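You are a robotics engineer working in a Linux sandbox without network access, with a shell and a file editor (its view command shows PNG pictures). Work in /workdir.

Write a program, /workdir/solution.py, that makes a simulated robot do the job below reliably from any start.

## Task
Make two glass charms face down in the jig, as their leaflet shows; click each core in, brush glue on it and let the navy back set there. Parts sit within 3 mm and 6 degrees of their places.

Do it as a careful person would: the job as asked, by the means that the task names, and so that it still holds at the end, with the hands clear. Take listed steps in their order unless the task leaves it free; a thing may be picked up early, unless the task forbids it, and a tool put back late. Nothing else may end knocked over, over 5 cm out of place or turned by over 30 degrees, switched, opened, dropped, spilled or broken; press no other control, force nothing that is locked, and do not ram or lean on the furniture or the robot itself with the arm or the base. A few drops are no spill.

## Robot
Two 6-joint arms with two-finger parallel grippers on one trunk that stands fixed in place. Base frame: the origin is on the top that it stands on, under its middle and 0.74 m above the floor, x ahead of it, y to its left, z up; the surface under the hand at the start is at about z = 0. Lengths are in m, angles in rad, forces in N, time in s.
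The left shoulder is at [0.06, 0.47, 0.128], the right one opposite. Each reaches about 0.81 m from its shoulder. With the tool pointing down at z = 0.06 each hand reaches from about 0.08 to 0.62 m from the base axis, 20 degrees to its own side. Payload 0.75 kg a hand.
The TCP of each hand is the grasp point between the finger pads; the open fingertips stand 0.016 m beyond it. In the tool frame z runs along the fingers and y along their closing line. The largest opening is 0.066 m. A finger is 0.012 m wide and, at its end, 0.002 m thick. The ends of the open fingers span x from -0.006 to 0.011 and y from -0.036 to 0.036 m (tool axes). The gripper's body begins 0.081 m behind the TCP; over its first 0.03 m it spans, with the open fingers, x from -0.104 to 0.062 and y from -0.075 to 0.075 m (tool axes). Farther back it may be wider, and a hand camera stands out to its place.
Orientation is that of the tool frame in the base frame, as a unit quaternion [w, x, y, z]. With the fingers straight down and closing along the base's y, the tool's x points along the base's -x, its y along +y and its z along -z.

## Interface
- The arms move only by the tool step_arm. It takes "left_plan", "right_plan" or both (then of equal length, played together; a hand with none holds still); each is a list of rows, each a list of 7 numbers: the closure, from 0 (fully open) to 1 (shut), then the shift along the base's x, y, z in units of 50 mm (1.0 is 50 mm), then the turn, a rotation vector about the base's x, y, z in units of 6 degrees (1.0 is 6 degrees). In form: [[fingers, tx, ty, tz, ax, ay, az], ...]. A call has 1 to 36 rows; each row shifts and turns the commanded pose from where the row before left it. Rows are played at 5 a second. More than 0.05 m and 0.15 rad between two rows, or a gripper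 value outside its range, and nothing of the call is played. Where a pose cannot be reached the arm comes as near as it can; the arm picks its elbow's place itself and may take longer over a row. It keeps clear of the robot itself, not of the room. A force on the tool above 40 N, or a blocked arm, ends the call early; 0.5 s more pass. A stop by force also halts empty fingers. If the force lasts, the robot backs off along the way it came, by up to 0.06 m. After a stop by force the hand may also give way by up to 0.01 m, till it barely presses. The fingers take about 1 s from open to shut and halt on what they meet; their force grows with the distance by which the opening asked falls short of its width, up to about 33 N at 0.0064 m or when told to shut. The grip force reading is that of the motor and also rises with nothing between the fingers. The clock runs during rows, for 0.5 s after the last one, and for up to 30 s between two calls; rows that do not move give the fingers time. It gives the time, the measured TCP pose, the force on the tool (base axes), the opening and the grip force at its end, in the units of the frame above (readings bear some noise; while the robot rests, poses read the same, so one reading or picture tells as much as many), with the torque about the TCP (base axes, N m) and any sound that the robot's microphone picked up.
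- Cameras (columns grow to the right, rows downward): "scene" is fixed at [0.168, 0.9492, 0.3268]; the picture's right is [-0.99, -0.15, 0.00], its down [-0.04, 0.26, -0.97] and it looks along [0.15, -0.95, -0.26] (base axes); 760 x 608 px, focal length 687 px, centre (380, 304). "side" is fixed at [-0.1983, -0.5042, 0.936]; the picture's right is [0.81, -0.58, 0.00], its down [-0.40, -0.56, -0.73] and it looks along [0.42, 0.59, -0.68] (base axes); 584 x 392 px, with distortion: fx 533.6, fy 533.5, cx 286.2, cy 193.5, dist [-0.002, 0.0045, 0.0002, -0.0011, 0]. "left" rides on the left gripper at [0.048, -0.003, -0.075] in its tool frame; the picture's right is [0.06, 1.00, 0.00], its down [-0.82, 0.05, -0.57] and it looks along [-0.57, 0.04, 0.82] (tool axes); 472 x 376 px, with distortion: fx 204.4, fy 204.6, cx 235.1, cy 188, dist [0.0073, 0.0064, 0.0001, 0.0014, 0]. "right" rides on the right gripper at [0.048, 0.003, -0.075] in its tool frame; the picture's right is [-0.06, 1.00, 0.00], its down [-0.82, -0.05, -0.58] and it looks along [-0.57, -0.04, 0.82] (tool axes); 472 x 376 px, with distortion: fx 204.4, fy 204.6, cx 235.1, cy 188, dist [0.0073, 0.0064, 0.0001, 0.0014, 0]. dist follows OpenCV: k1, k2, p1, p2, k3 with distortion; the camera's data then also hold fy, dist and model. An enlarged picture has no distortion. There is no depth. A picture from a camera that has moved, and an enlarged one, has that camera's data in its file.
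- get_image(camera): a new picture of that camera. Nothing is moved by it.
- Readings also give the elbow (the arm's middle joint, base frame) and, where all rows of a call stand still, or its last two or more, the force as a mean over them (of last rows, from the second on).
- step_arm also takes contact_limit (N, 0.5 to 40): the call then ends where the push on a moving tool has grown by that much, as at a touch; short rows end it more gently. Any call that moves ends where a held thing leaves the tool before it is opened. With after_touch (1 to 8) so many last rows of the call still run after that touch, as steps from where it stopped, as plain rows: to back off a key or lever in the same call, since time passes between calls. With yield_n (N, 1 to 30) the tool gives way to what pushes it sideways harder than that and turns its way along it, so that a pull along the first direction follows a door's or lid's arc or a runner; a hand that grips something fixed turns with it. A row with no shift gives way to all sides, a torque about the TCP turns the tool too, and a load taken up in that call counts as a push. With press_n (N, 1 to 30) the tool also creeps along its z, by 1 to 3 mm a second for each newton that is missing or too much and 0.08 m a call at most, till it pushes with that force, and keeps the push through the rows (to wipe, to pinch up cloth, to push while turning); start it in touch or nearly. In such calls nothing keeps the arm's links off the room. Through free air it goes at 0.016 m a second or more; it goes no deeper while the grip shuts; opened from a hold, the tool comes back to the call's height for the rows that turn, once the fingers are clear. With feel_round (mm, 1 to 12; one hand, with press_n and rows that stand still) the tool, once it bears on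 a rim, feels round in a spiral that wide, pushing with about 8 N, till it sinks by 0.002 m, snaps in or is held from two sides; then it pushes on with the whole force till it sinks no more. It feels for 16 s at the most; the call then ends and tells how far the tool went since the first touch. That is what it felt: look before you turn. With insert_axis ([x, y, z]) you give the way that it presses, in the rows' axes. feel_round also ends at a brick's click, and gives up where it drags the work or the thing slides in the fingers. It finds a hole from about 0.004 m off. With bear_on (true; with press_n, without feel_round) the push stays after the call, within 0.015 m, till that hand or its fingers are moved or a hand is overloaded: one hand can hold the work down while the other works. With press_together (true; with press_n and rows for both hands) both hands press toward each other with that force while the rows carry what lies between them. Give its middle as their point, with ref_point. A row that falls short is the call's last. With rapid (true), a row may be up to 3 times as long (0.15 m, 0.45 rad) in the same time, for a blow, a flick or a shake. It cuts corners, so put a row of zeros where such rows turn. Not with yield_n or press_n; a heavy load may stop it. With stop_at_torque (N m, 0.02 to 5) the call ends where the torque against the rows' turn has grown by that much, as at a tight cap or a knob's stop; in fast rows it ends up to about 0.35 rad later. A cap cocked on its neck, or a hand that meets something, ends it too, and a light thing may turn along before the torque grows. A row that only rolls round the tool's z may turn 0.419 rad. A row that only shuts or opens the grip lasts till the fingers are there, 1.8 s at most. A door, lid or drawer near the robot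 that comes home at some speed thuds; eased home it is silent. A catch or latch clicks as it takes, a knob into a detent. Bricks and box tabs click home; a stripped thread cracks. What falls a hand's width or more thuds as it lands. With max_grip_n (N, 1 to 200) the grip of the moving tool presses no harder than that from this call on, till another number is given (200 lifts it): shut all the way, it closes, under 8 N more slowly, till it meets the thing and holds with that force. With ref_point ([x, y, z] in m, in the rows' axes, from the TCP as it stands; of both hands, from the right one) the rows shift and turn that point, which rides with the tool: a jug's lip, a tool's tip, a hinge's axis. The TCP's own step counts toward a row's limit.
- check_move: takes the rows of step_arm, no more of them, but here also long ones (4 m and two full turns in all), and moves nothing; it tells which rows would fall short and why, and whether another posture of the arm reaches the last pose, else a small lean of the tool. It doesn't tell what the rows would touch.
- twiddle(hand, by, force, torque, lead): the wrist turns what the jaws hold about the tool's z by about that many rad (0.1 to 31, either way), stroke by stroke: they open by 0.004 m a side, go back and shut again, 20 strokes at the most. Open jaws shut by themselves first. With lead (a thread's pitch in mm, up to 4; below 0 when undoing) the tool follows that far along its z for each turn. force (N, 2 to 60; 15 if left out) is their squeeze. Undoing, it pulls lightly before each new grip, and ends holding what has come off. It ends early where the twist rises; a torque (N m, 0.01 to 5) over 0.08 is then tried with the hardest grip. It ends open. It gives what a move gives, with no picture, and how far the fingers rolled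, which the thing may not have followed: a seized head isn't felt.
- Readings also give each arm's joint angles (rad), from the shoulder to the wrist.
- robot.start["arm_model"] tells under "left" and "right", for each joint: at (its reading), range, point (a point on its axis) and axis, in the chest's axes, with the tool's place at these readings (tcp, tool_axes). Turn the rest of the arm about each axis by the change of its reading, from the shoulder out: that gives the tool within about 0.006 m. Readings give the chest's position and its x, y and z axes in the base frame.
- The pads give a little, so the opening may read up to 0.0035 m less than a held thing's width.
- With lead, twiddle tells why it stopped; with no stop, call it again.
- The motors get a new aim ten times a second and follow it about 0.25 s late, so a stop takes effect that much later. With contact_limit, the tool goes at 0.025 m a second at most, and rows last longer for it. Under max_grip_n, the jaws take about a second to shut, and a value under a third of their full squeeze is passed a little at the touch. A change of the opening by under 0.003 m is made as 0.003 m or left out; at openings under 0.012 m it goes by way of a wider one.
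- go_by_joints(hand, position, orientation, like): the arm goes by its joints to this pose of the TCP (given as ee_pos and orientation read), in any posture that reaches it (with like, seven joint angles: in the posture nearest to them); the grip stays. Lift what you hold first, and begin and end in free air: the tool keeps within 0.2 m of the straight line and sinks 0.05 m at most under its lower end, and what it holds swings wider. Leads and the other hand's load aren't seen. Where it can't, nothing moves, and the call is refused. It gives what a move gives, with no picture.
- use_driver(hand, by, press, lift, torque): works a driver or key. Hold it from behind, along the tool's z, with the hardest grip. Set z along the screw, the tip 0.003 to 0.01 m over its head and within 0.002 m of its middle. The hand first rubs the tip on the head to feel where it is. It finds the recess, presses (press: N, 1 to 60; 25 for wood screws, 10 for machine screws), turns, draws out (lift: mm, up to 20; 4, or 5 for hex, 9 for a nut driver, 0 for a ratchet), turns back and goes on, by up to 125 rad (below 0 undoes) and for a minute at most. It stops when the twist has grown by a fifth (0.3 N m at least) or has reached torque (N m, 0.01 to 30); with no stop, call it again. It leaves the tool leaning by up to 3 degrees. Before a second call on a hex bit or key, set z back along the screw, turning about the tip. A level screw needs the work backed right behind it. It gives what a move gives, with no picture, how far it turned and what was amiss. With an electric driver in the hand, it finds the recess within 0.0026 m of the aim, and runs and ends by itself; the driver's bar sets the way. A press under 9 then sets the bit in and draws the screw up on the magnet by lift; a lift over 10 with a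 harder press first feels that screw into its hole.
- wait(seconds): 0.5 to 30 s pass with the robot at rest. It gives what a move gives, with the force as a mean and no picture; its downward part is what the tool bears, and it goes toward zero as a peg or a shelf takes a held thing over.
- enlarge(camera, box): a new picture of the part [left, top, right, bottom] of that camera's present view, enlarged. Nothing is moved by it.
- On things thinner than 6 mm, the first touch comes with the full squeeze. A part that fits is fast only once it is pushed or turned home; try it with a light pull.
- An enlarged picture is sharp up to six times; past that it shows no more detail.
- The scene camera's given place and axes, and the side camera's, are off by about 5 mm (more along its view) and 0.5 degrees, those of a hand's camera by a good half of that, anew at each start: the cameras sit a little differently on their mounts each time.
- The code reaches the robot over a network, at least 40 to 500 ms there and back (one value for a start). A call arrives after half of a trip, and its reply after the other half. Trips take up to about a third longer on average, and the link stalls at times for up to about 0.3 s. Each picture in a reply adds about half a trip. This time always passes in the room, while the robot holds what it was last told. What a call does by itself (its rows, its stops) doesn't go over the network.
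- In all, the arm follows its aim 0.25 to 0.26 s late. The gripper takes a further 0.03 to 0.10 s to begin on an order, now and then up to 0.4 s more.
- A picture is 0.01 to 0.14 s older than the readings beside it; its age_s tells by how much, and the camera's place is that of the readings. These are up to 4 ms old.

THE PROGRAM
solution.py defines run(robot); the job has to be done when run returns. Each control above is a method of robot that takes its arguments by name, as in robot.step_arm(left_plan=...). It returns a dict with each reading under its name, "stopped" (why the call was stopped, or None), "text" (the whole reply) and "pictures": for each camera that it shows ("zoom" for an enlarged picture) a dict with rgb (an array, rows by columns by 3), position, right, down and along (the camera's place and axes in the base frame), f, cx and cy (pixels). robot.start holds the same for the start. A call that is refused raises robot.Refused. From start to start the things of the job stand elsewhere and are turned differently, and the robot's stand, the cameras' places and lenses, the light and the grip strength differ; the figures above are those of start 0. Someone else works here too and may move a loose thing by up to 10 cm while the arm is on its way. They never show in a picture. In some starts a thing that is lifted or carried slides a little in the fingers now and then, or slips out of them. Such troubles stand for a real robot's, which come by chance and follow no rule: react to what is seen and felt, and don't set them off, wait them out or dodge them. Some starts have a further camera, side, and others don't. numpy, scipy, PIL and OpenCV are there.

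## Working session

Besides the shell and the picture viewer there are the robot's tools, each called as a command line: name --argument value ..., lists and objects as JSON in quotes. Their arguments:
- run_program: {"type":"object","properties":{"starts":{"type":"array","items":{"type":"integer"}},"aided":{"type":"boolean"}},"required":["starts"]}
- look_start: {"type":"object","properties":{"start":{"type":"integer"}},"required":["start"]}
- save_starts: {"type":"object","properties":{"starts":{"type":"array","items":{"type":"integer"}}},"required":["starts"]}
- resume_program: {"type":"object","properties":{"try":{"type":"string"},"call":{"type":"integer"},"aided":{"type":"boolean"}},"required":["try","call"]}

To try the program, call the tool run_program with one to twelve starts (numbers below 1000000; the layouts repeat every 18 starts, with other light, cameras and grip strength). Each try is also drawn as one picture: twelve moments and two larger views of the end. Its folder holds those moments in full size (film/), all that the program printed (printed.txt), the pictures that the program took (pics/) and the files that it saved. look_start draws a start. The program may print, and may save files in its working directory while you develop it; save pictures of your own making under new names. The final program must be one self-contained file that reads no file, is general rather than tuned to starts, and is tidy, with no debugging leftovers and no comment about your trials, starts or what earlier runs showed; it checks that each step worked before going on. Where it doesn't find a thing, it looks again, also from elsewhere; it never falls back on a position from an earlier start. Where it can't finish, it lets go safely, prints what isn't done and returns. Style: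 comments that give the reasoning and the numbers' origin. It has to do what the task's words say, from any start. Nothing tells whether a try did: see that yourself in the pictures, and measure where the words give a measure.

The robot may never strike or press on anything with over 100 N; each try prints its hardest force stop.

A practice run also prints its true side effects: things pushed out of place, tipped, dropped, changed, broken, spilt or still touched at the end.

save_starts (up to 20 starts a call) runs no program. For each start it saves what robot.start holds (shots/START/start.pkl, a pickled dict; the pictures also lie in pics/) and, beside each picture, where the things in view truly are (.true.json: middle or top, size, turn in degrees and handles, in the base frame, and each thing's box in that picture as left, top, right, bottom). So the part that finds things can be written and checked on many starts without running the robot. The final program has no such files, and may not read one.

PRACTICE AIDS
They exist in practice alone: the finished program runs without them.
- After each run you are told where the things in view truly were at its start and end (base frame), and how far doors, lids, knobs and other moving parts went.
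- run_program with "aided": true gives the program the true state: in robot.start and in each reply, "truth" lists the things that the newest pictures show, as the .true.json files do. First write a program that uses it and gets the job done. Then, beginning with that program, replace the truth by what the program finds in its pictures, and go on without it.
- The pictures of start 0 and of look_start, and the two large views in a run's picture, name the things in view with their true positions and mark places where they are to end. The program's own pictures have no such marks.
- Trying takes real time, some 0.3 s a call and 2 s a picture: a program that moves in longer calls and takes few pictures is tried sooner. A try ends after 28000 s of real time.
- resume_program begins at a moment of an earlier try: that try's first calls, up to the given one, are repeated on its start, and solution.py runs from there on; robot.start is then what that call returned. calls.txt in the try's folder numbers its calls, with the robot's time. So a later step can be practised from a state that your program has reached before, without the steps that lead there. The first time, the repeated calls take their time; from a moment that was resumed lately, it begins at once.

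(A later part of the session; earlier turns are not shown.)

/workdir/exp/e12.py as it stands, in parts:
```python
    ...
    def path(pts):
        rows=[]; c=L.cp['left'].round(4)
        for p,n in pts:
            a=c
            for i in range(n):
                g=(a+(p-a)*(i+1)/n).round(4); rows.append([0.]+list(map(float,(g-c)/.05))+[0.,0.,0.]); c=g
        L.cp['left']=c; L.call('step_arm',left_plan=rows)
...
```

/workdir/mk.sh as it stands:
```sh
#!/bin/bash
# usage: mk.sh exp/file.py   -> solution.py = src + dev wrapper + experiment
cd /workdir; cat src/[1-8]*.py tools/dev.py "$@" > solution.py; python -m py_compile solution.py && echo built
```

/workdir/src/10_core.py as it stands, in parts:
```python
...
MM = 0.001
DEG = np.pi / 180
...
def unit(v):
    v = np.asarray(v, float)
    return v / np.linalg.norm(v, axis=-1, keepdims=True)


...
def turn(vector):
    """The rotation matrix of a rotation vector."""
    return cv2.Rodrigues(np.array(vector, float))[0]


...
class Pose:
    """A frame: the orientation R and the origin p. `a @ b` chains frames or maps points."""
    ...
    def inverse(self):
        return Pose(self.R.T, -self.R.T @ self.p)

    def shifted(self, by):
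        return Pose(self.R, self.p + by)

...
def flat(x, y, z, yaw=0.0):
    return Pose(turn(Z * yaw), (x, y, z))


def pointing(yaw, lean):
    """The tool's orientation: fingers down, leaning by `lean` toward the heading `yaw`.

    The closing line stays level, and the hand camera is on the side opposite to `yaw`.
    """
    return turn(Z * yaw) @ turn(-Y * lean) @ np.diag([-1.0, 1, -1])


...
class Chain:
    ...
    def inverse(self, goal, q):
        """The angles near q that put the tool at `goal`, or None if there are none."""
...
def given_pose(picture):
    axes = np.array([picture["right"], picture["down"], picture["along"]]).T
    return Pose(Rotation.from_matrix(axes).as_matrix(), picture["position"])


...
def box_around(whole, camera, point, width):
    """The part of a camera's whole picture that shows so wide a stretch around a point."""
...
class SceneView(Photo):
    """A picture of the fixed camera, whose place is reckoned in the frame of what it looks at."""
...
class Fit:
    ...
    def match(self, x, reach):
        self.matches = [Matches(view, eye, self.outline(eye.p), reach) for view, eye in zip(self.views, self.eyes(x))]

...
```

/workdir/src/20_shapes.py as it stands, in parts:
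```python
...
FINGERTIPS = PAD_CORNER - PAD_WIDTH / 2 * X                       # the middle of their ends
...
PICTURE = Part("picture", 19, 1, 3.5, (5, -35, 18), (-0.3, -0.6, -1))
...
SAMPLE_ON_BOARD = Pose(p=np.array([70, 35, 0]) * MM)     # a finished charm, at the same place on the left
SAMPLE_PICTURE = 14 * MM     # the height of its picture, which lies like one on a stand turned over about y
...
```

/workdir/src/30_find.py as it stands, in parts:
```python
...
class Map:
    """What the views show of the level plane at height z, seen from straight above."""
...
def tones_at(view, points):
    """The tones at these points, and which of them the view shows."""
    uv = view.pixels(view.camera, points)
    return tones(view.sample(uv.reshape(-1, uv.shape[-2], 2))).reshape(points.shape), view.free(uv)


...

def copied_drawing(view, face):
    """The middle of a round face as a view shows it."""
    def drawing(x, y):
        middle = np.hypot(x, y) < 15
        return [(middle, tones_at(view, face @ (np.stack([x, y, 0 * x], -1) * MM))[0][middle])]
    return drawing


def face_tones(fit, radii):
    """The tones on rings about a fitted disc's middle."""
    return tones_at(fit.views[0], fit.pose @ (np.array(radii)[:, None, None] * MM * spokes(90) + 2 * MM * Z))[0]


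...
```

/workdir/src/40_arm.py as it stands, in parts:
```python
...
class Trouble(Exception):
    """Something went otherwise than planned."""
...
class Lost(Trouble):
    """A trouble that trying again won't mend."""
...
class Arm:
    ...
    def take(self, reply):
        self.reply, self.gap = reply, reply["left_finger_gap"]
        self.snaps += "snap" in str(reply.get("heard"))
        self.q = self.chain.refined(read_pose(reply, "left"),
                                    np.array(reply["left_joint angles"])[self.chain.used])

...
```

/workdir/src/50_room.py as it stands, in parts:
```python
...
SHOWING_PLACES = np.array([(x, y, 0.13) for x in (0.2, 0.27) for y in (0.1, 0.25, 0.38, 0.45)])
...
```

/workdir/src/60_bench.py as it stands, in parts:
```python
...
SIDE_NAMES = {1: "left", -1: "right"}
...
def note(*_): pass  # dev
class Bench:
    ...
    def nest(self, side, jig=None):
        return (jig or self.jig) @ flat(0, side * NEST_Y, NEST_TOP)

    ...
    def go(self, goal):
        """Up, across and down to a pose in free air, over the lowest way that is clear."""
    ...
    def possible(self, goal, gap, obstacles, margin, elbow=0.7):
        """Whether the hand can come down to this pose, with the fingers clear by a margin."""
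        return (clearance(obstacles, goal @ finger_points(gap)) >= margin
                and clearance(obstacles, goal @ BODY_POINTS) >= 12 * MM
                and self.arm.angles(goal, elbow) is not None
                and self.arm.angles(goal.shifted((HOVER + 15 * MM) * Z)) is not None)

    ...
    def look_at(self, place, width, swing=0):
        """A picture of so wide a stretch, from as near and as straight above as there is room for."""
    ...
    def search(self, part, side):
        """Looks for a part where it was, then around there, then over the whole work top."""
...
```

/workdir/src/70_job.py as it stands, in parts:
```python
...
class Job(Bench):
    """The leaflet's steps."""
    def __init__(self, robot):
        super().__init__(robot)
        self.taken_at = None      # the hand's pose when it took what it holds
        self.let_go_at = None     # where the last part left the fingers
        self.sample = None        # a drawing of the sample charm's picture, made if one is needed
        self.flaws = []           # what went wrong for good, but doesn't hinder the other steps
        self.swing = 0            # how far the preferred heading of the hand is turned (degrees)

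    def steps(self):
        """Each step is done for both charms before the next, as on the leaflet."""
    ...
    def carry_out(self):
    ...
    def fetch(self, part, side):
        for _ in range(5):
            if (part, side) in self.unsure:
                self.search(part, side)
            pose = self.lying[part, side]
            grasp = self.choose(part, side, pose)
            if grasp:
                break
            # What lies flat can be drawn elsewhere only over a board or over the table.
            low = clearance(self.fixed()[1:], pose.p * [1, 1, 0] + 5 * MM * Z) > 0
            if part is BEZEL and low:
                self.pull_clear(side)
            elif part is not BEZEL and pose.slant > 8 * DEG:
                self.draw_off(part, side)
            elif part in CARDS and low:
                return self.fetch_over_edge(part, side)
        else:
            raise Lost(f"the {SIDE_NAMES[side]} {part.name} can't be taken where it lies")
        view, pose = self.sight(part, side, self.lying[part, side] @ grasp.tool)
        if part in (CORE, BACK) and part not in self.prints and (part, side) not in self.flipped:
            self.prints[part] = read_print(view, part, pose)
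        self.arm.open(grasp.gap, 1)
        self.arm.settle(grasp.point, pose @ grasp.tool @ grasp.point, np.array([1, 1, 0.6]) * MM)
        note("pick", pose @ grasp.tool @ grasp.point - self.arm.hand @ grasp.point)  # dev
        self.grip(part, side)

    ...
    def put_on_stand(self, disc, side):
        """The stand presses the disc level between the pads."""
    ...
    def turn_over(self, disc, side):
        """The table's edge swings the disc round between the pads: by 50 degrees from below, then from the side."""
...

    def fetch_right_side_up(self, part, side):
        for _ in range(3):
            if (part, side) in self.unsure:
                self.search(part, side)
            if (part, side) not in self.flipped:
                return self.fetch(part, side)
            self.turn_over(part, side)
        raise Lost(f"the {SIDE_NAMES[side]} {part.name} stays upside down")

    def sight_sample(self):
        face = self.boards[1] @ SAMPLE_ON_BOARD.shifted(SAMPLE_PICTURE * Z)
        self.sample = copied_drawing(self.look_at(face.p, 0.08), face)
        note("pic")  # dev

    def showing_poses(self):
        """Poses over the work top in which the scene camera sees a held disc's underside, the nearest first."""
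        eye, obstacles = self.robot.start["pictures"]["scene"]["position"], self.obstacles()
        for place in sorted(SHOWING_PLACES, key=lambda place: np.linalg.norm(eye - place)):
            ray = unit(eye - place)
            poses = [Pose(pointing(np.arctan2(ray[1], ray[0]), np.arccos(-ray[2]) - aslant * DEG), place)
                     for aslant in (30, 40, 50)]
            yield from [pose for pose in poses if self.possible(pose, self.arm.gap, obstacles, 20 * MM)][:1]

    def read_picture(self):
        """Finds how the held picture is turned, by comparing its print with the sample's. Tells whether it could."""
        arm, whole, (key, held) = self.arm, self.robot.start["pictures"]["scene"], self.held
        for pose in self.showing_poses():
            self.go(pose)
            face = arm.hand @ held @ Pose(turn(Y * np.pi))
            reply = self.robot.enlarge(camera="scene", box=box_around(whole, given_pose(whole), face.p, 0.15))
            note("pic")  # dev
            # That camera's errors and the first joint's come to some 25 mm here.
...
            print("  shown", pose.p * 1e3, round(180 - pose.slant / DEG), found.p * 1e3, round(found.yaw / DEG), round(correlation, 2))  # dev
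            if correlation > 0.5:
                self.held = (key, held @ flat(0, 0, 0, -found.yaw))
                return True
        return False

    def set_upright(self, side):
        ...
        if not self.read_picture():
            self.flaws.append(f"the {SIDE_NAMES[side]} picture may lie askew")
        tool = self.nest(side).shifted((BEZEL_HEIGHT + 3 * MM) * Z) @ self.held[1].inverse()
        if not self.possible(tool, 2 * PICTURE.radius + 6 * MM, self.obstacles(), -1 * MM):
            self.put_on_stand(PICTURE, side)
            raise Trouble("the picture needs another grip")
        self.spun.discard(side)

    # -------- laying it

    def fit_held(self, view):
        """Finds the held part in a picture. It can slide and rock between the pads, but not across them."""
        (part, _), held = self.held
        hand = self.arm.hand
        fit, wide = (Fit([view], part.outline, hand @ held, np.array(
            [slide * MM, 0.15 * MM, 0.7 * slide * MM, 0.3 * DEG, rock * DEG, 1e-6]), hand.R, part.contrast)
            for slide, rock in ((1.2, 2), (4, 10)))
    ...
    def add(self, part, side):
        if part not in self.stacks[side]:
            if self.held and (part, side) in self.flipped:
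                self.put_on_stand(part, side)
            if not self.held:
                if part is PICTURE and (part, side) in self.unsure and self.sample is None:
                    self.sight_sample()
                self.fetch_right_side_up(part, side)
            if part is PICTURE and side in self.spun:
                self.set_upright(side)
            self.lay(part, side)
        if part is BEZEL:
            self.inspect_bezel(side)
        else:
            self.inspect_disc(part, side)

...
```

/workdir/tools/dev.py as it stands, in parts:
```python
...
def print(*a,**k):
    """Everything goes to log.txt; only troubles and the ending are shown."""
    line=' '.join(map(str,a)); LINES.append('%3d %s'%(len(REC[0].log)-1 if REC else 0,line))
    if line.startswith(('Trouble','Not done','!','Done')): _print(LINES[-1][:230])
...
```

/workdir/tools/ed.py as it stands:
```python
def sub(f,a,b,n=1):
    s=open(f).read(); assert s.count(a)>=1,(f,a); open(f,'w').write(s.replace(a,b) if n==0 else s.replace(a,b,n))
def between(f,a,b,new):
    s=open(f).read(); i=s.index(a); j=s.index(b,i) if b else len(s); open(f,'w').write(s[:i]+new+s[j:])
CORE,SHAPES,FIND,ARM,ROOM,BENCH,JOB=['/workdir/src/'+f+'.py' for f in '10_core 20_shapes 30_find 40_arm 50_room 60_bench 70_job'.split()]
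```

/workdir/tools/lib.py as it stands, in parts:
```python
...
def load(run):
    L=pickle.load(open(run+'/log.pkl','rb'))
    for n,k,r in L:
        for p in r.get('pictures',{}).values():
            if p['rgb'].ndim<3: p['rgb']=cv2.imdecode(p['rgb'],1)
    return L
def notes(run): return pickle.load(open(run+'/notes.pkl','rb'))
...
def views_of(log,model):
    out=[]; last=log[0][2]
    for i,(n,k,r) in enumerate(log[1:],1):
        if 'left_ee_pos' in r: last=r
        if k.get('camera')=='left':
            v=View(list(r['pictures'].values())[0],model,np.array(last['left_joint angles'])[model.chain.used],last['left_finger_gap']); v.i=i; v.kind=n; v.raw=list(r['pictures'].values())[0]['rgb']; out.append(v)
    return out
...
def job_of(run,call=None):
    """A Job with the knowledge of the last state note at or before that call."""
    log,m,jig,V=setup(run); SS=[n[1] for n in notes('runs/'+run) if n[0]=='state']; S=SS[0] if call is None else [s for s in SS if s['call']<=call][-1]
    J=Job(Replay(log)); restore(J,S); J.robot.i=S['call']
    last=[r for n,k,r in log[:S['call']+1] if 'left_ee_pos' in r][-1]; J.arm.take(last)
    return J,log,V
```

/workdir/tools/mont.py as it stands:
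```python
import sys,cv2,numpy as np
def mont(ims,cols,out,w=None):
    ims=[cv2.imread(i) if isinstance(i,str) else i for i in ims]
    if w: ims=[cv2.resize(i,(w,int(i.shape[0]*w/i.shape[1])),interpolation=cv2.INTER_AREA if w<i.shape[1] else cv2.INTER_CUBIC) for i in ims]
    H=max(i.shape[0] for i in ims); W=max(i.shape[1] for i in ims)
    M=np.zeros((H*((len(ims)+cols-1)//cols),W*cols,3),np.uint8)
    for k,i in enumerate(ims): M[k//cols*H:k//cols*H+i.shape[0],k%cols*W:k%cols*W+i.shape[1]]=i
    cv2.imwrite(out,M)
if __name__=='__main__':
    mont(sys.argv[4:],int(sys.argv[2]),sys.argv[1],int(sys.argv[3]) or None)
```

run_program --starts '[45,48,54,35,6]' --aided true

```text
start 45: the program ran to its end; ended at 101 s after 50 calls; force stops 0; side effects: none; picture: runs/086_start45/film.png
truly, at the start (base frame, m): brass bezel middle [0.415, 0.097, 0.004], turned 91.0 degrees; glass cabochon middle [0.17, 0.351, 0.018], turned -77.0 degrees; picture disc middle [0.264, 0.3, 0.019], turned -77.0 degrees; navy card back middle [0.334, 0.316, 0.019], turned -77.0 degrees; brass bezel middle [0.2, 0.191, 0.004], turned 62.0 degrees; glass cabochon middle [0.235, -0.08, 0.018], turned -83.0 degrees; picture disc middle [0.306, -0.001, 0.019], turned -83.0 degrees; navy card back middle [0.378, 0.008, 0.019], turned -83.0 degrees; inked core middle [0.248, 0.369, 0.02], turned -77.0 degrees; inked core middle [0.315, -0.071, 0.02], turned -83.0 degrees; album page middle [0.375, -0.463, 0.017], turned -90.0 degrees; album page middle [0.375, -0.551, 0.017], turned -90.0 degrees; album front cover middle [0.375, -0.375, 0.018], turned -90.0 degrees; album leaflet middle [0.559, -0.375, 0.133], turned -90.0 degrees; page board middle [0.375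, -0.375, 0.008], turned -90.0 degrees; nut board middle [0.245, -0.525, 0.004], turned -90.0 degrees
truly, at the end (base frame, m): brass bezel middle [0.415, 0.097, 0.004], turned 91.0 degrees; glass cabochon middle [0.17, 0.351, 0.018], turned -77.0 degrees; picture disc middle [0.264, 0.3, 0.019], turned -77.0 degrees; navy card back middle [0.334, 0.316, 0.019], turned -77.0 degrees; brass bezel middle [0.2, 0.191, 0.004], turned 62.0 degrees; glass cabochon middle [0.235, -0.08, 0.018], turned -83.0 degrees; picture disc middle [0.306, -0.001, 0.019], turned -83.0 degrees; navy card back middle [0.378, 0.008, 0.019], turned -83.0 degrees; inked core middle [0.248, 0.369, 0.02], turned -77.0 degrees; inked core middle [0.315, -0.071, 0.02], turned -83.0 degrees; left layer board middle [0.251, 0.333, 0.009], turned -77.0 degrees; sample charm middle [0.32, 0.385, 0.014], turned -77.0 degrees; album page middle [0.375, -0.463, 0.017], turned -90.0 degrees; album page middle [0.375, -0.551, 0.017], turned -90.0 degrees; album front cover middle [0.375, -0.375, 0.018], turned -90.0 degrees; album leaflet middle [0.559, -0.375, 0.133], turned -90.0 degrees
 50 ! ~~^^^^^^^^^^^^^^^^^^^^^^^^^^^^^^^^^^^^^^^^^^^^
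  File "solution.py", line 955, in play
    raise Dropped("the held thing has left the fingers")
<run_path>.Dropped: the held thing has left the fingers

start 48: the program ran to its end; ended at 192 s after 85 calls; force stops 0; side effects: none; picture: runs/086_start48/film.png
truly, at the start (base frame, m): brass bezel middle [0.375, 0.475, 0.004], turned 80.0 degrees; glass cabochon middle [0.253, 0.374, 0.018], turned -84.0 degrees; picture disc middle [0.34, 0.313, 0.019], turned -84.0 degrees; navy card back middle [0.412, 0.321, 0.019], turned -84.0 degrees; brass bezel middle [0.152, -0.032, 0.004], turned 145.0 degrees; glass cabochon middle [0.253, -0.093, 0.018], turned -91.0 degrees; picture disc middle [0.334, -0.024, 0.019], turned -91.0 degrees; navy card back middle [0.406, -0.024, 0.019], turned -91.0 degrees; inked core middle [0.333, 0.383, 0.02], turned -84.0 degrees; inked core middle [0.333, -0.094, 0.02], turned -91.0 degrees; album page middle [0.375, -0.463, 0.017], turned -90.0 degrees; album page middle [0.375, -0.551, 0.017], turned -90.0 degrees; album front cover middle [0.375, -0.375, 0.018], turned -90.0 degrees; album leaflet middle [0.559, -0.375, 0.133], turned -90.0 degrees; page board middle [0.375, -0.375, 0.008], turned -90.0 degrees; nut board middle [0.245, -0.525, 0.004], turned -90.0 degrees
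truly, at the end (base frame, m): brass bezel middle [0.375, 0.475, 0.004], turned 80.0 degrees; glass cabochon middle [0.253, 0.374, 0.018], turned -84.0 degrees; picture disc middle [0.341, 0.312, 0.019], turned -74.0 degrees; navy card back middle [0.412, 0.321, 0.019], turned -84.0 degrees; brass bezel middle [0.152, -0.032, 0.004], turned 145.0 degrees; glass cabochon middle [0.253, -0.093, 0.018], turned -91.0 degrees; picture disc middle [0.334, -0.024, 0.019], turned -100.0 degrees; navy card back middle [0.406, -0.024, 0.019], turned -91.0 degrees; inked core middle [0.333, 0.383, 0.02], turned -84.0 degrees; inked core middle [0.333, -0.094, 0.02], turned -91.0 degrees; right layer board middle [0.329, -0.059, 0.022], turned -91.0 degrees; brush glue middle [0.398, -0.094, 0.068], turned -91.0 degrees; album page middle [0.375, -0.199, 0.017], turned -90.0 degrees; album page middle [0.375, -0.463, 0.017], turned -90.0 degrees; spine strap middle [0.235, -0.199, 0.021], turned -90.0 degrees; album page middle [0.375, -0.551, 0.017], turned -90.0 degrees
 51 ! poses 8
 53 !  53   shown [200. 100. 130.] 78 [0. 4. 0.] 0 0.84
 55 !  55   shown [270. 100. 130.] 77 [-0.8  4.8  0. ] 0 0.83
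 57 !  57   shown [200. 250. 130.] 76 [0.  4.8 0. ] 0 0.84
 75 ! poses 8
 77 !  77   shown [200. 100. 130.] 78 [-2.4  3.2  0. ] 0 0.83

start 54: the program ran to its end; ended at 200 s after 87 calls; force stops 0; side effects: none; picture: runs/086_start54/film.png
truly, at the start (base frame, m): brass bezel middle [0.447, 0.153, 0.004], turned 99.0 degrees; glass cabochon middle [0.224, 0.382, 0.018], turned -82.0 degrees; picture disc middle [0.313, 0.324, 0.019], turned -82.0 degrees; navy card back middle [0.384, 0.333, 0.019], turned -82.0 degrees; brass bezel middle [0.192, 0.097, 0.004], turned 159.0 degrees; glass cabochon middle [0.33, -0.083, 0.018], turned -93.0 degrees; picture disc middle [0.413, -0.017, 0.019], turned -93.0 degrees; navy card back middle [0.485, -0.02, 0.019], turned -93.0 degrees; inked core middle [0.303, 0.393, 0.02], turned -82.0 degrees; inked core middle [0.41, -0.087, 0.02], turned -93.0 degrees; album page middle [0.425, -0.463, 0.017], turned -90.0 degrees; album page middle [0.425, -0.551, 0.017], turned -90.0 degrees; album front cover middle [0.425, -0.375, 0.018], turned -90.0 degrees; page board middle [0.425, -0.375, 0.008], turned -90.0 degrees; nut board middle [0.295, -0.525, 0.004], turned -90.0 degrees; album back cover middle [0.285, -0.375, 0.012], turned -90.0 degrees
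truly, at the end (base frame, m): brass bezel middle [0.447, 0.153, 0.004], turned 99.0 degrees; glass cabochon middle [0.224, 0.382, 0.018], turned -82.0 degrees; picture disc middle [0.313, 0.323, 0.019], turned -74.0 degrees; navy card back middle [0.384, 0.333, 0.019], turned -82.0 degrees; brass bezel middle [0.192, 0.097, 0.004], turned 159.0 degrees; glass cabochon middle [0.33, -0.083, 0.018], turned -93.0 degrees; picture disc middle [0.414, -0.019, 0.019], turned -99.0 degrees; navy card back middle [0.485, -0.02, 0.019], turned -93.0 degrees; inked core middle [0.303, 0.393, 0.02], turned -82.0 degrees; inked core middle [0.41, -0.087, 0.02], turned -93.0 degrees; right layer board middle [0.407, -0.052, 0.022], turned -93.0 degrees; brush glue middle [0.475, -0.09, 0.068], turned -93.0 degrees; album page middle [0.425, -0.199, 0.017], turned -90.0 degrees; album page middle [0.425, -0.463, 0.017], turned -90.0 degrees; album page middle [0.425, -0.551, 0.017], turned -90.0 degrees; album front cover middle [0.425, -0.375, 0.018], turned -90.0 degrees
 49 ! poses 4
 51 !  51   shown [200. 450. 130.] 82 [-0.8  6.4  0. ] -2 0.81
 53 !  53   shown [270. 450. 130.] 82 [0.  5.6 0. ] -2 0.8
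 55 !  55   shown [200. 380. 130.] 69 [0.  7.2 0. ] 0 0.81
 74 ! poses 4
 76 !  76   shown [200. 450. 130.] 82 [-0.8  7.2  0. ] -2 0.81

start 35: the program ran to its end; ended at 229 s after 89 calls; force stops 0; side effects: none; picture: runs/086_start35/film.png
truly, at the start (base frame, m): brass bezel middle [0.403, 0.135, 0.004], turned -157.0 degrees; glass cabochon middle [0.208, 0.437, 0.018], turned -81.0 degrees; picture disc middle [0.298, 0.381, 0.019], turned -81.0 degrees; navy card back middle [0.369, 0.393, 0.019], turned -81.0 degrees; brass bezel middle [0.118, 0.194, 0.004], turned 43.0 degrees; glass cabochon middle [0.268, -0.091, 0.018], turned -88.0 degrees; picture disc middle [0.345, -0.018, 0.019], turned -88.0 degrees; navy card back middle [0.417, -0.016, 0.019], turned -88.0 degrees; inked core middle [0.287, 0.45, 0.02], turned -81.0 degrees; inked core middle [0.348, -0.088, 0.02], turned -88.0 degrees; album page middle [0.375, -0.463, 0.017], turned -90.0 degrees; album page middle [0.375, -0.551, 0.017], turned -90.0 degrees; album front cover middle [0.375, -0.375, 0.018], turned -90.0 degrees; album leaflet middle [0.559, -0.375, 0.133], turned -90.0 degrees; page board middle [0.375, -0.375, 0.008], turned -90.0 degrees; nut board middle [0.245, -0.525, 0.004], turned -90.0 degrees
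truly, at the end (base frame, m): brass bezel middle [0.403, 0.135, 0.004], turned -157.0 degrees; glass cabochon middle [0.208, 0.437, 0.018], turned -81.0 degrees; picture disc middle [0.301, 0.381, 0.019], turned -64.0 degrees; navy card back middle [0.369, 0.393, 0.019], turned -81.0 degrees; brass bezel middle [0.118, 0.194, 0.004], turned 43.0 degrees; glass cabochon middle [0.268, -0.091, 0.018], turned -88.0 degrees; picture disc middle [0.345, -0.019, 0.019], turned -99.0 degrees; navy card back middle [0.417, -0.016, 0.019], turned -88.0 degrees; inked core middle [0.287, 0.45, 0.02], turned -81.0 degrees; inked core middle [0.348, -0.088, 0.02], turned -88.0 degrees; right layer board middle [0.341, -0.053, 0.022], turned -88.0 degrees; brush glue middle [0.413, -0.086, 0.068], turned -88.0 degrees; album page middle [0.375, -0.199, 0.017], turned -90.0 degrees; album page middle [0.375, -0.463, 0.017], turned -90.0 degrees; album page middle [0.375, -0.551, 0.017], turned -90.0 degrees; album front cover middle [0.375, -0.375, 0.018], turned -90.0 degrees
 49 ! poses 2
 51 !  51   shown [200. 450. 130.] 65 [-16.8   5.6   0. ] 0 0.79
 53 !  53   shown [270. 450. 130.] 64 [-16.8   4.8   0. ] 0 0.8
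 77 ! poses 2
 79 !  79   shown [200. 450. 130.] 65 [-16.8  -5.6   0. ] 0 0.8

start 6: the program ran to its end; ended at 192 s after 83 calls; force stops 0; side effects: none; picture: runs/086_start6/film.png
truly, at the start (base frame, m): brass bezel middle [0.405, 0.185, 0.004], turned -65.0 degrees; glass cabochon middle [0.187, 0.374, 0.018], turned -88.0 degrees; picture disc middle [0.269, 0.307, 0.019], turned -88.0 degrees; navy card back middle [0.341, 0.309, 0.019], turned -88.0 degrees; brass bezel middle [0.379, -0.065, 0.008], turned -175.0 degrees; glass cabochon middle [0.18, -0.086, 0.018], turned -80.0 degrees; picture disc middle [0.247, -0.004, 0.019], turned -80.0 degrees; navy card back middle [0.318, 0.009, 0.019], turned -80.0 degrees; inked core middle [0.267, 0.377, 0.02], turned -88.0 degrees; inked core middle [0.259, -0.073, 0.02], turned -80.0 degrees; album page middle [0.375, -0.463, 0.017], turned -90.0 degrees; album page middle [0.375, -0.551, 0.017], turned -90.0 degrees; album front cover middle [0.375, -0.375, 0.018], turned -90.0 degrees; album leaflet middle [0.559, -0.375, 0.133], turned -90.0 degrees; page board middle [0.375, -0.375, 0.008], turned -90.0 degrees; nut board middle [0.245, -0.525, 0.004], turned -90.0 degrees
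truly, at the end (base frame, m): brass bezel middle [0.405, 0.185, 0.004], turned -65.0 degrees; glass cabochon middle [0.187, 0.374, 0.018], turned -88.0 degrees; picture disc middle [0.269, 0.307, 0.019], turned -82.0 degrees; navy card back middle [0.341, 0.309, 0.019], turned -88.0 degrees; brass bezel middle [0.379, -0.065, 0.008], turned -175.0 degrees; glass cabochon middle [0.18, -0.086, 0.018], turned -80.0 degrees; picture disc middle [0.246, -0.004, 0.019], turned -164.0 degrees; navy card back middle [0.318, 0.009, 0.019], turned -80.0 degrees; inked core middle [0.267, 0.377, 0.02], turned -88.0 degrees; inked core middle [0.259, -0.073, 0.02], turned -80.0 degrees; right layer board middle [0.248, -0.039, 0.022], turned -80.0 degrees; brush glue middle [0.323, -0.062, 0.068], turned -80.0 degrees; album page middle [0.375, -0.463, 0.017], turned -90.0 degrees; spine strap middle [0.235, -0.199, 0.021], turned -90.0 degrees; album page middle [0.375, -0.551, 0.017], turned -90.0 degrees; album front cover middle [0.375, -0.375, 0.018], turned -90.0 degrees
 49 ! poses 3
 51 !  51   shown [270. 380. 130.] 99 [-4.  10.4  0. ] 0 0.82
 53 !  53   shown [270. 250. 130.] 83 [-1.6 10.4  0. ] 0 0.82
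 55 !  55   shown [200. 250. 130.] 72 [-0.8 12.   0. ] 0 0.83
 73 ! poses 3
 75 !  75   shown [270. 380. 130.] 99 [ 3.2 10.4  0. ] 0 0.82
```

```bash
cd /workdir && python - <<'E'
import sys; sys.path.insert(0,'tools')
from ed import *
sub(JOB,'''                if part is PICTURE and (part, side) in self.unsure and self.sample is None:
                    self.sight_sample()
''','')
between(JOB,'    def fetch_right_side_up','    # -------- laying it','''    def fetch_right_side_up(self, part, side):
        for _ in range(3):
            if (part, side) in self.unsure:
                self.search(part, side)
            if self.spun and self.sample is None:
                face = self.boards[1] @ SAMPLE_ON_BOARD.shifted(SAMPLE_PICTURE * Z)
                self.sample = copied_drawing(self.look_at(face.p, 0.08), face)
                note("pic")  # dev
            if (part, side) not in self.flipped:
                return self.fetch(part, side)
            self.turn_over(part, side)
        raise Lost(f"the {SIDE_NAMES[side]} {part.name} stays upside down")

    def showing_poses(self):
        """Poses in which the scene camera sees a held disc's underside, the nearest to it first."""
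        eye, obstacles, found = self.robot.start["pictures"]["scene"]["position"], self.obstacles(), []
        for place in sorted(SHOWING_PLACES, key=lambda place: np.linalg.norm(eye - place)):
            ray = unit(eye - place)
            poses = [Pose(pointing(np.arctan2(ray[1], ray[0]), np.arccos(-ray[2]) - aslant * DEG), place)
                     for aslant in (30, 40, 50)]
            found += [pose for pose in poses if self.possible(pose, self.arm.gap, obstacles, 20 * MM)][:1]
        return found

    def read_picture(self):
        """Learns how the held picture is turned, by comparing its print with the sample's. Tells whether it could."""
        whole, (key, held) = self.robot.start["pictures"]["scene"], self.held
        for pose in self.showing_poses()[:3]:
            self.go(pose)
            face = self.arm.hand @ held @ Pose(turn(Y * np.pi))
            reply = self.robot.enlarge(camera="scene", box=box_around(whole, given_pose(whole), face.p, 0.15))
            note("pic")  # dev
            # That camera's errors and the first joint's come to some 25 mm here.
            plan = Map([SceneView(reply["pictures"]["zoom"], face)], 0, (-0.06, -0.06), (0.06, 0.06), 0.8 * MM)
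            found, correlation = plan.match(self.sample, 0.016, np.arange(0, 360, 2) * DEG)
            print("  shown", pose.p * 1e3, round(180 - pose.slant / DEG), found.p * 1e3, round(found.yaw / DEG), round(correlation, 2))  # dev
            # The sample is seen through its glass, so the same print scores only about 0.8.
            if correlation > 0.65:
                self.held = (key, held @ flat(0, 0, 0, -found.yaw))
                return True
        return False

    def set_upright(self, side):
        """A picture's blank side doesn't tell how it has turned in a fall, so its print is looked at."""
        known = self.read_picture()
        tool = self.nest(side).shifted(15 * MM * Z) @ self.held[1].inverse()
        if not self.possible(tool, self.arm.gap, self.obstacles(), 0):
            self.put_on_stand(PICTURE, side)
            raise Trouble("the picture needs another grip")
        self.spun.discard(side)
        if not known:
            self.flaws.append(f"the {SIDE_NAMES[side]} picture's turn couldn't be checked")

''')
E
cat > tools/showchk.py <<'E'
from lib import *
# how do wrong turns and wrong places score?
for run in sys.argv[1:]:
    run=run.replace('runs/',''); J,log,V=job_of(run); N=notes('runs/'+run)
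    pics=[n[0] for n in N if len(n)==2 and n[1]=='pic']; face=J.boards[1]@SAMPLE_ON_BOARD.shifted(SAMPLE_PICTURE*Z)
    d=copied_drawing(V[pics[0]],face)
    for i in pics[1:2]:
        r=[r for n,k,r in log[:i] if 'left_ee_pos' in r][-1]; J.arm.take(r); h=J.arm.hand
        f=h@Pose(np.eye(3),FINGERTIPS-2*MM*Z); t=time.time() if 0 else 0
        plan=Map([SceneView(log[i][2]['pictures']['zoom'],f)],0,(-.06,-.06),(.06,.06),.8*MM)
        S=np.array([plan.match(d,.016,[a*DEG])[1] for a in range(0,360,4)]); k=S.argmax(); p=plan.match(d,.016,[k*4*DEG])[0]
        print(run,k*4,np.roll(S,-k)[[-3,-2,-1,0,1,2,3]],'far',np.roll(S,-k)[8:-8].max().round(2),'elsewhere',plan.match(d,.016,np.arange(0,360,4)*DEG,np.linalg.norm(plan.points-p.p,axis=-1)>.012)[1].round(2))
E
python tools/showchk.py runs/085_* runs/086_start{48,54,35,6}
cat > exp/spin.py <<'E'
def experiment(robot):
    J=Job(robot); plain=J.steps(); rng=np.random.default_rng(int(abs(robot.start['left_ee_pos'][0])*1e5)); steps=[]
    def spin(part,side):
        if not J.held: J.fetch_right_side_up(part,side)
        a=rng.uniform(-np.pi,np.pi); print('! spun',part.name,side,round(a/DEG))
        J.held=(J.held[0],J.held[1]@flat(0,0,0,a)); J.put_on_stand(part,side)
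    for s in plain:
        if s[1]==J.add and s[2] in(PICTURE,CORE): steps.append(('spin',spin,s[2],s[3]))
        steps.append(s)
        if s[0]=='clicking the right core in': break
    J.steps=lambda:steps; J.carry_out()
    for l in list(LINES):
        if 'shown' in l: print('!',l)
E
./mk.sh exp/spin.py
```

```text
085_start25 312 [0.61 0.66 0.7  0.74 0.73 0.68 0.61] far 0.51 elsewhere 0.51
085_start37 312 [0.58 0.63 0.68 0.73 0.73 0.67 0.58] far 0.5 elsewhere 0.45
086_start48 316 [0.7  0.76 0.81 0.81 0.76 0.67 0.59] far 0.61 elsewhere 0.61
086_start54 312 [0.65 0.69 0.76 0.79 0.77 0.7  0.61] far 0.55 elsewhere 0.54
086_start35 312 [0.62 0.67 0.72 0.76 0.76 0.7  0.62] far 0.53 elsewhere 0.46
086_start6 312 [0.64 0.68 0.75 0.79 0.79 0.73 0.64] far 0.54 elsewhere 0.53
built
```

```bash
cd /workdir && cat > tools/showchk2.py <<'E'
from lib import *
for run in sys.argv[1:]:
    run=run.replace('runs/',''); J,log,V=job_of(run); N=notes('runs/'+run)
    pics=[n[0] for n in N if len(n)==2 and n[1]=='pic']; face=J.boards[1]@SAMPLE_ON_BOARD.shifted(SAMPLE_PICTURE*Z)
    for sg,rad in((2.5,15),(4,15),(4,14),(6,14)):
      hp=lambda t:t-cv2.GaussianBlur(t,(0,0),sg)
      def d(x,y):
        m=np.hypot(x,y)<rad; return [(m,hp(tones_at(V[pics[0]],face@(np.stack([x,y,0*x],-1)*MM))[0])[m])]
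      for i in pics[1:2]:
        r=[r for n,k,r in log[:i] if 'left_ee_pos' in r][-1]; J.arm.take(r); h=J.arm.hand
        f=h@Pose(np.eye(3),FINGERTIPS-2*MM*Z)
        plan=Map([SceneView(log[i][2]['pictures']['zoom'],f)],0,(-.06,-.06),(.06,.06),.8*MM); plan.tones=hp(plan.tones)
        S=np.array([plan.match(d,.016,[a*DEG])[1] for a in range(0,360,3)]); k=S.argmax(); p=plan.match(d,.016,[k*3*DEG])[0]
        print(run,sg,rad,k*3,np.roll(S,-k)[[-3,-2,-1,0,1,2,3]],'far',np.roll(S,-k)[8:-8].max().round(2))
E
python tools/showchk2.py runs/085_* runs/086_start{48,54,35,6}
```

```text
085_start25 2.5 15 315 [0.22 0.29 0.35 0.38 0.33 0.27 0.21] far 0.21
085_start25 4 15 315 [0.34 0.4  0.47 0.49 0.46 0.4  0.33] far 0.25
085_start25 4 14 315 [0.36 0.42 0.48 0.49 0.45 0.4  0.33] far 0.28
085_start25 6 14 315 [0.44 0.5  0.54 0.55 0.53 0.49 0.42] far 0.35
085_start37 2.5 15 315 [0.19 0.31 0.42 0.45 0.37 0.28 0.19] far 0.19
085_start37 4 15 315 [0.32 0.43 0.53 0.55 0.5  0.42 0.33] far 0.23
085_start37 4 14 315 [0.35 0.46 0.55 0.57 0.52 0.44 0.35] far 0.25
085_start37 6 14 315 [0.47 0.55 0.63 0.64 0.6  0.54 0.45] far 0.31
086_start48 2.5 15 315 [0.23 0.36 0.46 0.5  0.45 0.34 0.23] far 0.22
086_start48 4 15 315 [0.38 0.48 0.57 0.61 0.57 0.47 0.38] far 0.29
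086_start48 4 14 315 [0.4  0.51 0.59 0.61 0.58 0.5  0.4 ] far 0.31
086_start48 6 14 315 [0.52 0.6  0.67 0.69 0.67 0.6  0.51] far 0.39
086_start54 2.5 15 312 [0.17 0.27 0.38 0.48 0.46 0.37 0.28] far 0.2
086_start54 4 15 312 [0.29 0.39 0.5  0.58 0.57 0.5  0.41] far 0.29
086_start54 4 14 312 [0.33 0.44 0.53 0.61 0.61 0.54 0.44] far 0.3
086_start54 6 14 312 [0.45 0.53 0.61 0.68 0.67 0.61 0.53] far 0.38
086_start35 2.5 15 315 [0.23 0.31 0.38 0.41 0.35 0.25 0.18] far 0.19
086_start35 4 15 315 [0.34 0.42 0.49 0.52 0.47 0.39 0.31] far 0.23
086_start35 4 14 315 [0.38 0.46 0.5  0.53 0.49 0.41 0.33] far 0.25
086_start35 6 14 315 [0.47 0.53 0.58 0.6  0.57 0.51 0.43] far 0.34
086_start6 2.5 15 315 [0.25 0.37 0.46 0.48 0.44 0.32 0.21] far 0.22
086_start6 4 15 315 [0.38 0.49 0.57 0.59 0.56 0.45 0.35] far 0.28
086_start6 4 14 315 [0.42 0.53 0.6  0.61 0.58 0.48 0.37] far 0.3
086_start6 6 14 315 [0.52 0.61 0.67 0.68 0.65 0.57 0.48] far 0.37
```

```bash
cd /workdir && python - <<'E'
import sys; sys.path.insert(0,'tools')
from ed import *
between(FIND,'def copied_drawing','def face_tones','''def find_likeness(view, model, face):
    """How far a print is turned against the one that another view shows on a face, and their correlation.

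    The first view's camera is reckoned in the frame of its print, which may be 40 mm off.
    """
    def detail(seen):
        return seen - cv2.GaussianBlur(seen, (0, 0), 4)     # a broad patch of colour would fit at any turn

    def drawing(x, y):
        middle = np.hypot(x, y) < 14
        return [(middle, detail(tones_at(model, face @ (np.stack([x, y, 0 * x], -1) * MM))[0])[middle])]

    plan = Map([view], 0, (-0.06, -0.06), (0.06, 0.06), 0.8 * MM)
    plan.tones = detail(plan.tones)
    found, correlation = plan.match(drawing, 0.016, np.arange(0, 360, 1.5) * DEG)
    return found.yaw, correlation


''')
sub(JOB,"self.sample = copied_drawing(self.look_at(face.p, 0.08), face)","self.sample = self.look_at(face.p, 0.08), face")
sub(JOB,"# a drawing of the sample charm's picture, made if one is needed","# a view of the sample charm and its picture's pose, if they were needed")
between(JOB,"            # That camera's errors and the first","                return True\n        return False","""            twist, correlation = find_likeness(SceneView(reply["pictures"]["zoom"], face), *self.sample)
            print("  shown", pose.p * 1e3, round(180 - pose.slant / DEG), round(twist / DEG), round(correlation, 2))  # dev
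            # Against the sample under its glass, the right turn scores 0.5 or more, and a wrong one 0.3 at most.
            if correlation > 0.4:
                self.held = (key, held @ flat(0, 0, 0, -twist))
""")
E
./mk.sh exp/spin.py
```

```text
built
```

run_program --starts '[48,54,35,6,45]' --aided true

```text
start 48: the program ran to its end; ended at 1519 s after 631 calls; force stops 0; side effects: none; picture: runs/087_start48/film.png
truly, at the start (base frame, m): brass bezel middle [0.375, 0.475, 0.004], turned 80.0 degrees; glass cabochon middle [0.253, 0.374, 0.018], turned -84.0 degrees; picture disc middle [0.34, 0.313, 0.019], turned -84.0 degrees; navy card back middle [0.412, 0.321, 0.019], turned -84.0 degrees; brass bezel middle [0.152, -0.032, 0.004], turned 145.0 degrees; glass cabochon middle [0.253, -0.093, 0.018], turned -91.0 degrees; picture disc middle [0.334, -0.024, 0.019], turned -91.0 degrees; navy card back middle [0.406, -0.024, 0.019], turned -91.0 degrees; inked core middle [0.333, 0.383, 0.02], turned -84.0 degrees; inked core middle [0.333, -0.094, 0.02], turned -91.0 degrees; album page middle [0.375, -0.463, 0.017], turned -90.0 degrees; album page middle [0.375, -0.551, 0.017], turned -90.0 degrees; album front cover middle [0.375, -0.375, 0.018], turned -90.0 degrees; album leaflet middle [0.559, -0.375, 0.133], turned -90.0 degrees; page board middle [0.375, -0.375, 0.008], turned -90.0 degrees; nut board middle [0.245, -0.525, 0.004], turned -90.0 degrees
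truly, at the end (base frame, m): brass bezel middle [0.294, 0.2, 0.024], turned -92.0 degrees; glass cabochon middle [0.284, 0.2, 0.02], turned -90.0 degrees; picture disc middle [0.284, 0.2, 0.024], turned -91.0 degrees; navy card back middle [0.412, 0.321, 0.019], turned -84.0 degrees; brass bezel middle [0.294, 0.12, 0.024], turned -90.0 degrees; glass cabochon middle [0.284, 0.12, 0.02], turned -89.0 degrees; picture disc middle [0.284, 0.121, 0.024], turned -88.0 degrees; navy card back middle [0.406, -0.024, 0.019], turned -91.0 degrees; inked core middle [0.284, 0.2, 0.026], turned -89.0 degrees; inked core middle [0.284, 0.12, 0.026], turned -90.0 degrees; album page middle [0.375, -0.463, 0.017], turned -90.0 degrees; right layer board middle [0.329, -0.058, 0.022], turned -91.0 degrees; album page middle [0.375, -0.551, 0.017], turned -90.0 degrees; album front cover middle [0.375, -0.375, 0.018], turned -90.0 degrees; album leaflet middle [0.559, -0.375, 0.133], turned -90.0 degrees; page board middle [0.375, -0.375, 0.008], turned -90.0 degrees
154 ! spun picture 1 -1
157 Trouble: the held thing has left the fingers.
175 ! spun picture 1 -38
198 Trouble: the held thing has left the fingers.
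203 Trouble: the left picture isn't in the bezel.
334 ! spun picture -1 158
365 Trouble: the held thing has left the fingers.
491 ! spun core 1 -16
515 Trouble: the held thing has left the fingers.
519 Trouble: the left core isn't in the bezel.
584 ! spun core -1 -111
631 Done: both charms are made.
631 ! 197   shown [200. 100. 130.] 78 -36 0.64
631 ! 311   shown [200. 100. 130.] 78 10 0.63
631 ! 364   shown [200. 100. 130.] 78 162 0.63
631 ! 468   shown [200. 100. 130.] 78 20 0.61

start 54: the program ran to its end; ended at 994 s after 396 calls; force stops 0; side effects: none; picture: runs/087_start54/film.png
truly, at the start (base frame, m): brass bezel middle [0.447, 0.153, 0.004], turned 99.0 degrees; glass cabochon middle [0.224, 0.382, 0.018], turned -82.0 degrees; picture disc middle [0.313, 0.324, 0.019], turned -82.0 degrees; navy card back middle [0.384, 0.333, 0.019], turned -82.0 degrees; brass bezel middle [0.192, 0.097, 0.004], turned 159.0 degrees; glass cabochon middle [0.33, -0.083, 0.018], turned -93.0 degrees; picture disc middle [0.413, -0.017, 0.019], turned -93.0 degrees; navy card back middle [0.485, -0.02, 0.019], turned -93.0 degrees; inked core middle [0.303, 0.393, 0.02], turned -82.0 degrees; inked core middle [0.41, -0.087, 0.02], turned -93.0 degrees; album page middle [0.425, -0.463, 0.017], turned -90.0 degrees; album page middle [0.425, -0.551, 0.017], turned -90.0 degrees; album front cover middle [0.425, -0.375, 0.018], turned -90.0 degrees; page board middle [0.425, -0.375, 0.008], turned -90.0 degrees; nut board middle [0.295, -0.525, 0.004], turned -90.0 degrees; album back cover middle [0.285, -0.375, 0.012], turned -90.0 degrees
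truly, at the end (base frame, m): brass bezel middle [0.344, 0.201, 0.024], turned -87.0 degrees; glass cabochon middle [0.334, 0.201, 0.02], turned -89.0 degrees; picture disc middle [0.334, 0.201, 0.024], turned -91.0 degrees; navy card back middle [0.384, 0.333, 0.019], turned -82.0 degrees; brass bezel middle [0.345, 0.121, 0.024], turned -86.0 degrees; glass cabochon middle [0.336, 0.12, 0.02], turned -88.0 degrees; picture disc middle [0.336, 0.12, 0.024], turned -91.0 degrees; navy card back middle [0.485, -0.02, 0.019], turned -93.0 degrees; inked core middle [0.334, 0.201, 0.026], turned -97.0 degrees; inked core middle [0.336, 0.121, 0.026], turned -90.0 degrees; album page middle [0.425, -0.463, 0.017], turned -90.0 degrees; right layer board middle [0.407, -0.052, 0.022], turned -93.0 degrees; album page middle [0.425, -0.551, 0.017], turned -90.0 degrees; album front cover middle [0.425, -0.375, 0.018], turned -90.0 degrees; page board middle [0.425, -0.375, 0.008], turned -90.0 degrees; nut board middle [0.295, -0.525, 0.004], turned -90.0 degrees
 98 Trouble: the right bezel lies askew.
191 ! spun picture 1 150
239 ! spun picture -1 40
292 ! spun core 1 159
352 ! spun core -1 114
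396 Done: both charms are made.
396 ! 216   shown [200. 450. 130.] 82 141 0.63
396 ! 270   shown [200. 450. 130.] 82 34 0.65

start 35: the program ran to its end; ended at 1111 s after 413 calls; force stops 0; side effects: none; picture: runs/087_start35/film.png
truly, at the start (base frame, m): brass bezel middle [0.403, 0.135, 0.004], turned -157.0 degrees; glass cabochon middle [0.208, 0.437, 0.018], turned -81.0 degrees; picture disc middle [0.298, 0.381, 0.019], turned -81.0 degrees; navy card back middle [0.369, 0.393, 0.019], turned -81.0 degrees; brass bezel middle [0.118, 0.194, 0.004], turned 43.0 degrees; glass cabochon middle [0.268, -0.091, 0.018], turned -88.0 degrees; picture disc middle [0.345, -0.018, 0.019], turned -88.0 degrees; navy card back middle [0.417, -0.016, 0.019], turned -88.0 degrees; inked core middle [0.287, 0.45, 0.02], turned -81.0 degrees; inked core middle [0.348, -0.088, 0.02], turned -88.0 degrees; album page middle [0.375, -0.463, 0.017], turned -90.0 degrees; album page middle [0.375, -0.551, 0.017], turned -90.0 degrees; album front cover middle [0.375, -0.375, 0.018], turned -90.0 degrees; album leaflet middle [0.559, -0.375, 0.133], turned -90.0 degrees; page board middle [0.375, -0.375, 0.008], turned -90.0 degrees; nut board middle [0.245, -0.525, 0.004], turned -90.0 degrees
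truly, at the end (base frame, m): brass bezel middle [0.294, 0.119, 0.024], turned -91.0 degrees; glass cabochon middle [0.285, 0.199, 0.02], turned -91.0 degrees; picture disc middle [0.285, 0.199, 0.024], turned -90.0 degrees; navy card back middle [0.369, 0.393, 0.019], turned -81.0 degrees; brass bezel middle [0.294, 0.199, 0.024], turned -90.0 degrees; glass cabochon middle [0.285, 0.119, 0.02], turned -91.0 degrees; picture disc middle [0.366, 0.003, 0.009], turned -89.0 degrees; navy card back middle [0.425, -0.026, 0.019], turned -89.0 degrees; inked core middle [0.287, 0.451, 0.02], turned -81.0 degrees; inked core middle [0.355, -0.097, 0.02], turned -89.0 degrees; brush glue middle [0.42, -0.095, 0.068], turned -88.0 degrees; right layer board middle [0.349, -0.062, 0.022], turned -89.0 degrees; album page middle [0.375, -0.463, 0.017], turned -90.0 degrees; album page middle [0.375, -0.551, 0.017], turned -90.0 degrees; album front cover middle [0.375, -0.375, 0.018], turned -90.0 degrees; album leaflet middle [0.559, -0.375, 0.133], turned -90.0 degrees
154 ! spun picture 1 -177
208 ! spun picture -1 92
235 Trouble: the held thing has left the fingers.
239 Trouble: the right picture isn't in the bezel.
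279 Trouble: the edge isn't seen clearly.
303 Trouble: the edge isn't seen clearly.
324 Trouble: the edge isn't seen clearly.
342 Trouble: the edge isn't seen clearly.
371 Trouble: the edge isn't seen clearly.
389 Trouble: the edge isn't seen clearly.
411 Trouble: the edge isn't seen clearly.
411 Not done, because the edge isn't seen clearly: laying the right picture, spin, laying the left core, clicking the left core in, spin, laying the right core, clicking the right core in.
413 ! 181   shown [200. 450. 130.] 65 180 0.56

start 6: the program ran to its end; ended at 976 s after 387 calls; force stops 0; side effects: none; picture: runs/087_start6/film.png
truly, at the start (base frame, m): brass bezel middle [0.405, 0.185, 0.004], turned -65.0 degrees; glass cabochon middle [0.187, 0.374, 0.018], turned -88.0 degrees; picture disc middle [0.269, 0.307, 0.019], turned -88.0 degrees; navy card back middle [0.341, 0.309, 0.019], turned -88.0 degrees; brass bezel middle [0.379, -0.065, 0.008], turned -175.0 degrees; glass cabochon middle [0.18, -0.086, 0.018], turned -80.0 degrees; picture disc middle [0.247, -0.004, 0.019], turned -80.0 degrees; navy card back middle [0.318, 0.009, 0.019], turned -80.0 degrees; inked core middle [0.267, 0.377, 0.02], turned -88.0 degrees; inked core middle [0.259, -0.073, 0.02], turned -80.0 degrees; album page middle [0.375, -0.463, 0.017], turned -90.0 degrees; album page middle [0.375, -0.551, 0.017], turned -90.0 degrees; album front cover middle [0.375, -0.375, 0.018], turned -90.0 degrees; album leaflet middle [0.559, -0.375, 0.133], turned -90.0 degrees; page board middle [0.375, -0.375, 0.008], turned -90.0 degrees; nut board middle [0.245, -0.525, 0.004], turned -90.0 degrees
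truly, at the end (base frame, m): brass bezel middle [0.294, 0.2, 0.024], turned -90.0 degrees; glass cabochon middle [0.284, 0.2, 0.02], turned -89.0 degrees; picture disc middle [0.284, 0.2, 0.024], turned -91.0 degrees; navy card back middle [0.341, 0.309, 0.019], turned -88.0 degrees; brass bezel middle [0.294, 0.119, 0.024], turned -90.0 degrees; glass cabochon middle [0.285, 0.119, 0.02], turned -89.0 degrees; picture disc middle [0.285, 0.12, 0.024], turned -90.0 degrees; navy card back middle [0.318, 0.008, 0.019], turned -80.0 degrees; inked core middle [0.284, 0.2, 0.026], turned -90.0 degrees; inked core middle [0.285, 0.119, 0.026], turned -89.0 degrees; right layer board middle [0.248, -0.039, 0.022], turned -80.0 degrees; brush glue middle [0.323, -0.062, 0.068], turned -80.0 degrees; album page middle [0.375, -0.463, 0.017], turned -90.0 degrees; album page middle [0.375, -0.551, 0.017], turned -90.0 degrees; album front cover middle [0.375, -0.375, 0.018], turned -90.0 degrees; album leaflet middle [0.559, -0.375, 0.133], turned -90.0 degrees
146 ! spun picture 1 -61
172 Trouble: the held thing has left the fingers.
233 ! spun picture -1 133
281 ! spun core 1 12
342 ! spun core -1 96
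387 Done: both charms are made.
387 ! 206   shown [270. 380. 130.] 99 -44 0.67
387 ! 260   shown [270. 380. 130.] 99 132 0.66

start 45: the program ran to its end; ended at 688 s after 283 calls; force stops 0; side effects: none; picture: runs/087_start45/film.png
truly, at the start (base frame, m): brass bezel middle [0.415, 0.097, 0.004], turned 91.0 degrees; glass cabochon middle [0.17, 0.351, 0.018], turned -77.0 degrees; picture disc middle [0.264, 0.3, 0.019], turned -77.0 degrees; navy card back middle [0.334, 0.316, 0.019], turned -77.0 degrees; brass bezel middle [0.2, 0.191, 0.004], turned 62.0 degrees; glass cabochon middle [0.235, -0.08, 0.018], turned -83.0 degrees; picture disc middle [0.306, -0.001, 0.019], turned -83.0 degrees; navy card back middle [0.378, 0.008, 0.019], turned -83.0 degrees; inked core middle [0.248, 0.369, 0.02], turned -77.0 degrees; inked core middle [0.315, -0.071, 0.02], turned -83.0 degrees; album page middle [0.375, -0.463, 0.017], turned -90.0 degrees; album page middle [0.375, -0.551, 0.017], turned -90.0 degrees; album front cover middle [0.375, -0.375, 0.018], turned -90.0 degrees; album leaflet middle [0.559, -0.375, 0.133], turned -90.0 degrees; page board middle [0.375, -0.375, 0.008], turned -90.0 degrees; nut board middle [0.245, -0.525, 0.004], turned -90.0 degrees
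truly, at the end (base frame, m): brass bezel middle [0.294, 0.12, 0.024], turned -89.0 degrees; glass cabochon middle [0.285, 0.199, 0.025], turned 74.0 degrees; picture disc middle [0.229, 0.435, 0.001], turned -92.0 degrees; navy card back middle [0.334, 0.316, 0.019], turned -77.0 degrees; brass bezel middle [0.294, 0.199, 0.024], turned -92.0 degrees; glass cabochon middle [0.284, 0.12, 0.02], turned -90.0 degrees; picture disc middle [0.306, -0.001, 0.019], turned -83.0 degrees; navy card back middle [0.378, 0.008, 0.019], turned -83.0 degrees; inked core middle [0.248, 0.369, 0.02], turned -77.0 degrees; inked core middle [0.315, -0.07, 0.02], turned -83.0 degrees; album page middle [0.375, -0.463, 0.017], turned -90.0 degrees; album page middle [0.375, -0.551, 0.017], turned -90.0 degrees; album front cover middle [0.375, -0.375, 0.018], turned -90.0 degrees; album leaflet middle [0.559, -0.375, 0.133], turned -90.0 degrees; page board middle [0.375, -0.375, 0.008], turned -90.0 degrees; nut board middle [0.245, -0.525, 0.004], turned -90.0 degrees
108 Trouble: the held thing has left the fingers.
112 Trouble: the left glass isn't in the bezel.
193 Trouble: the left bezel lay askew.
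227 Trouble: the left picture isn't where it was.
281 Not done, because there is no room to slide a disc: spin, laying the left picture, spin, laying the right picture, spin, laying the left core, clicking the left core in, spin, laying the right core, clicking the right core in.
```

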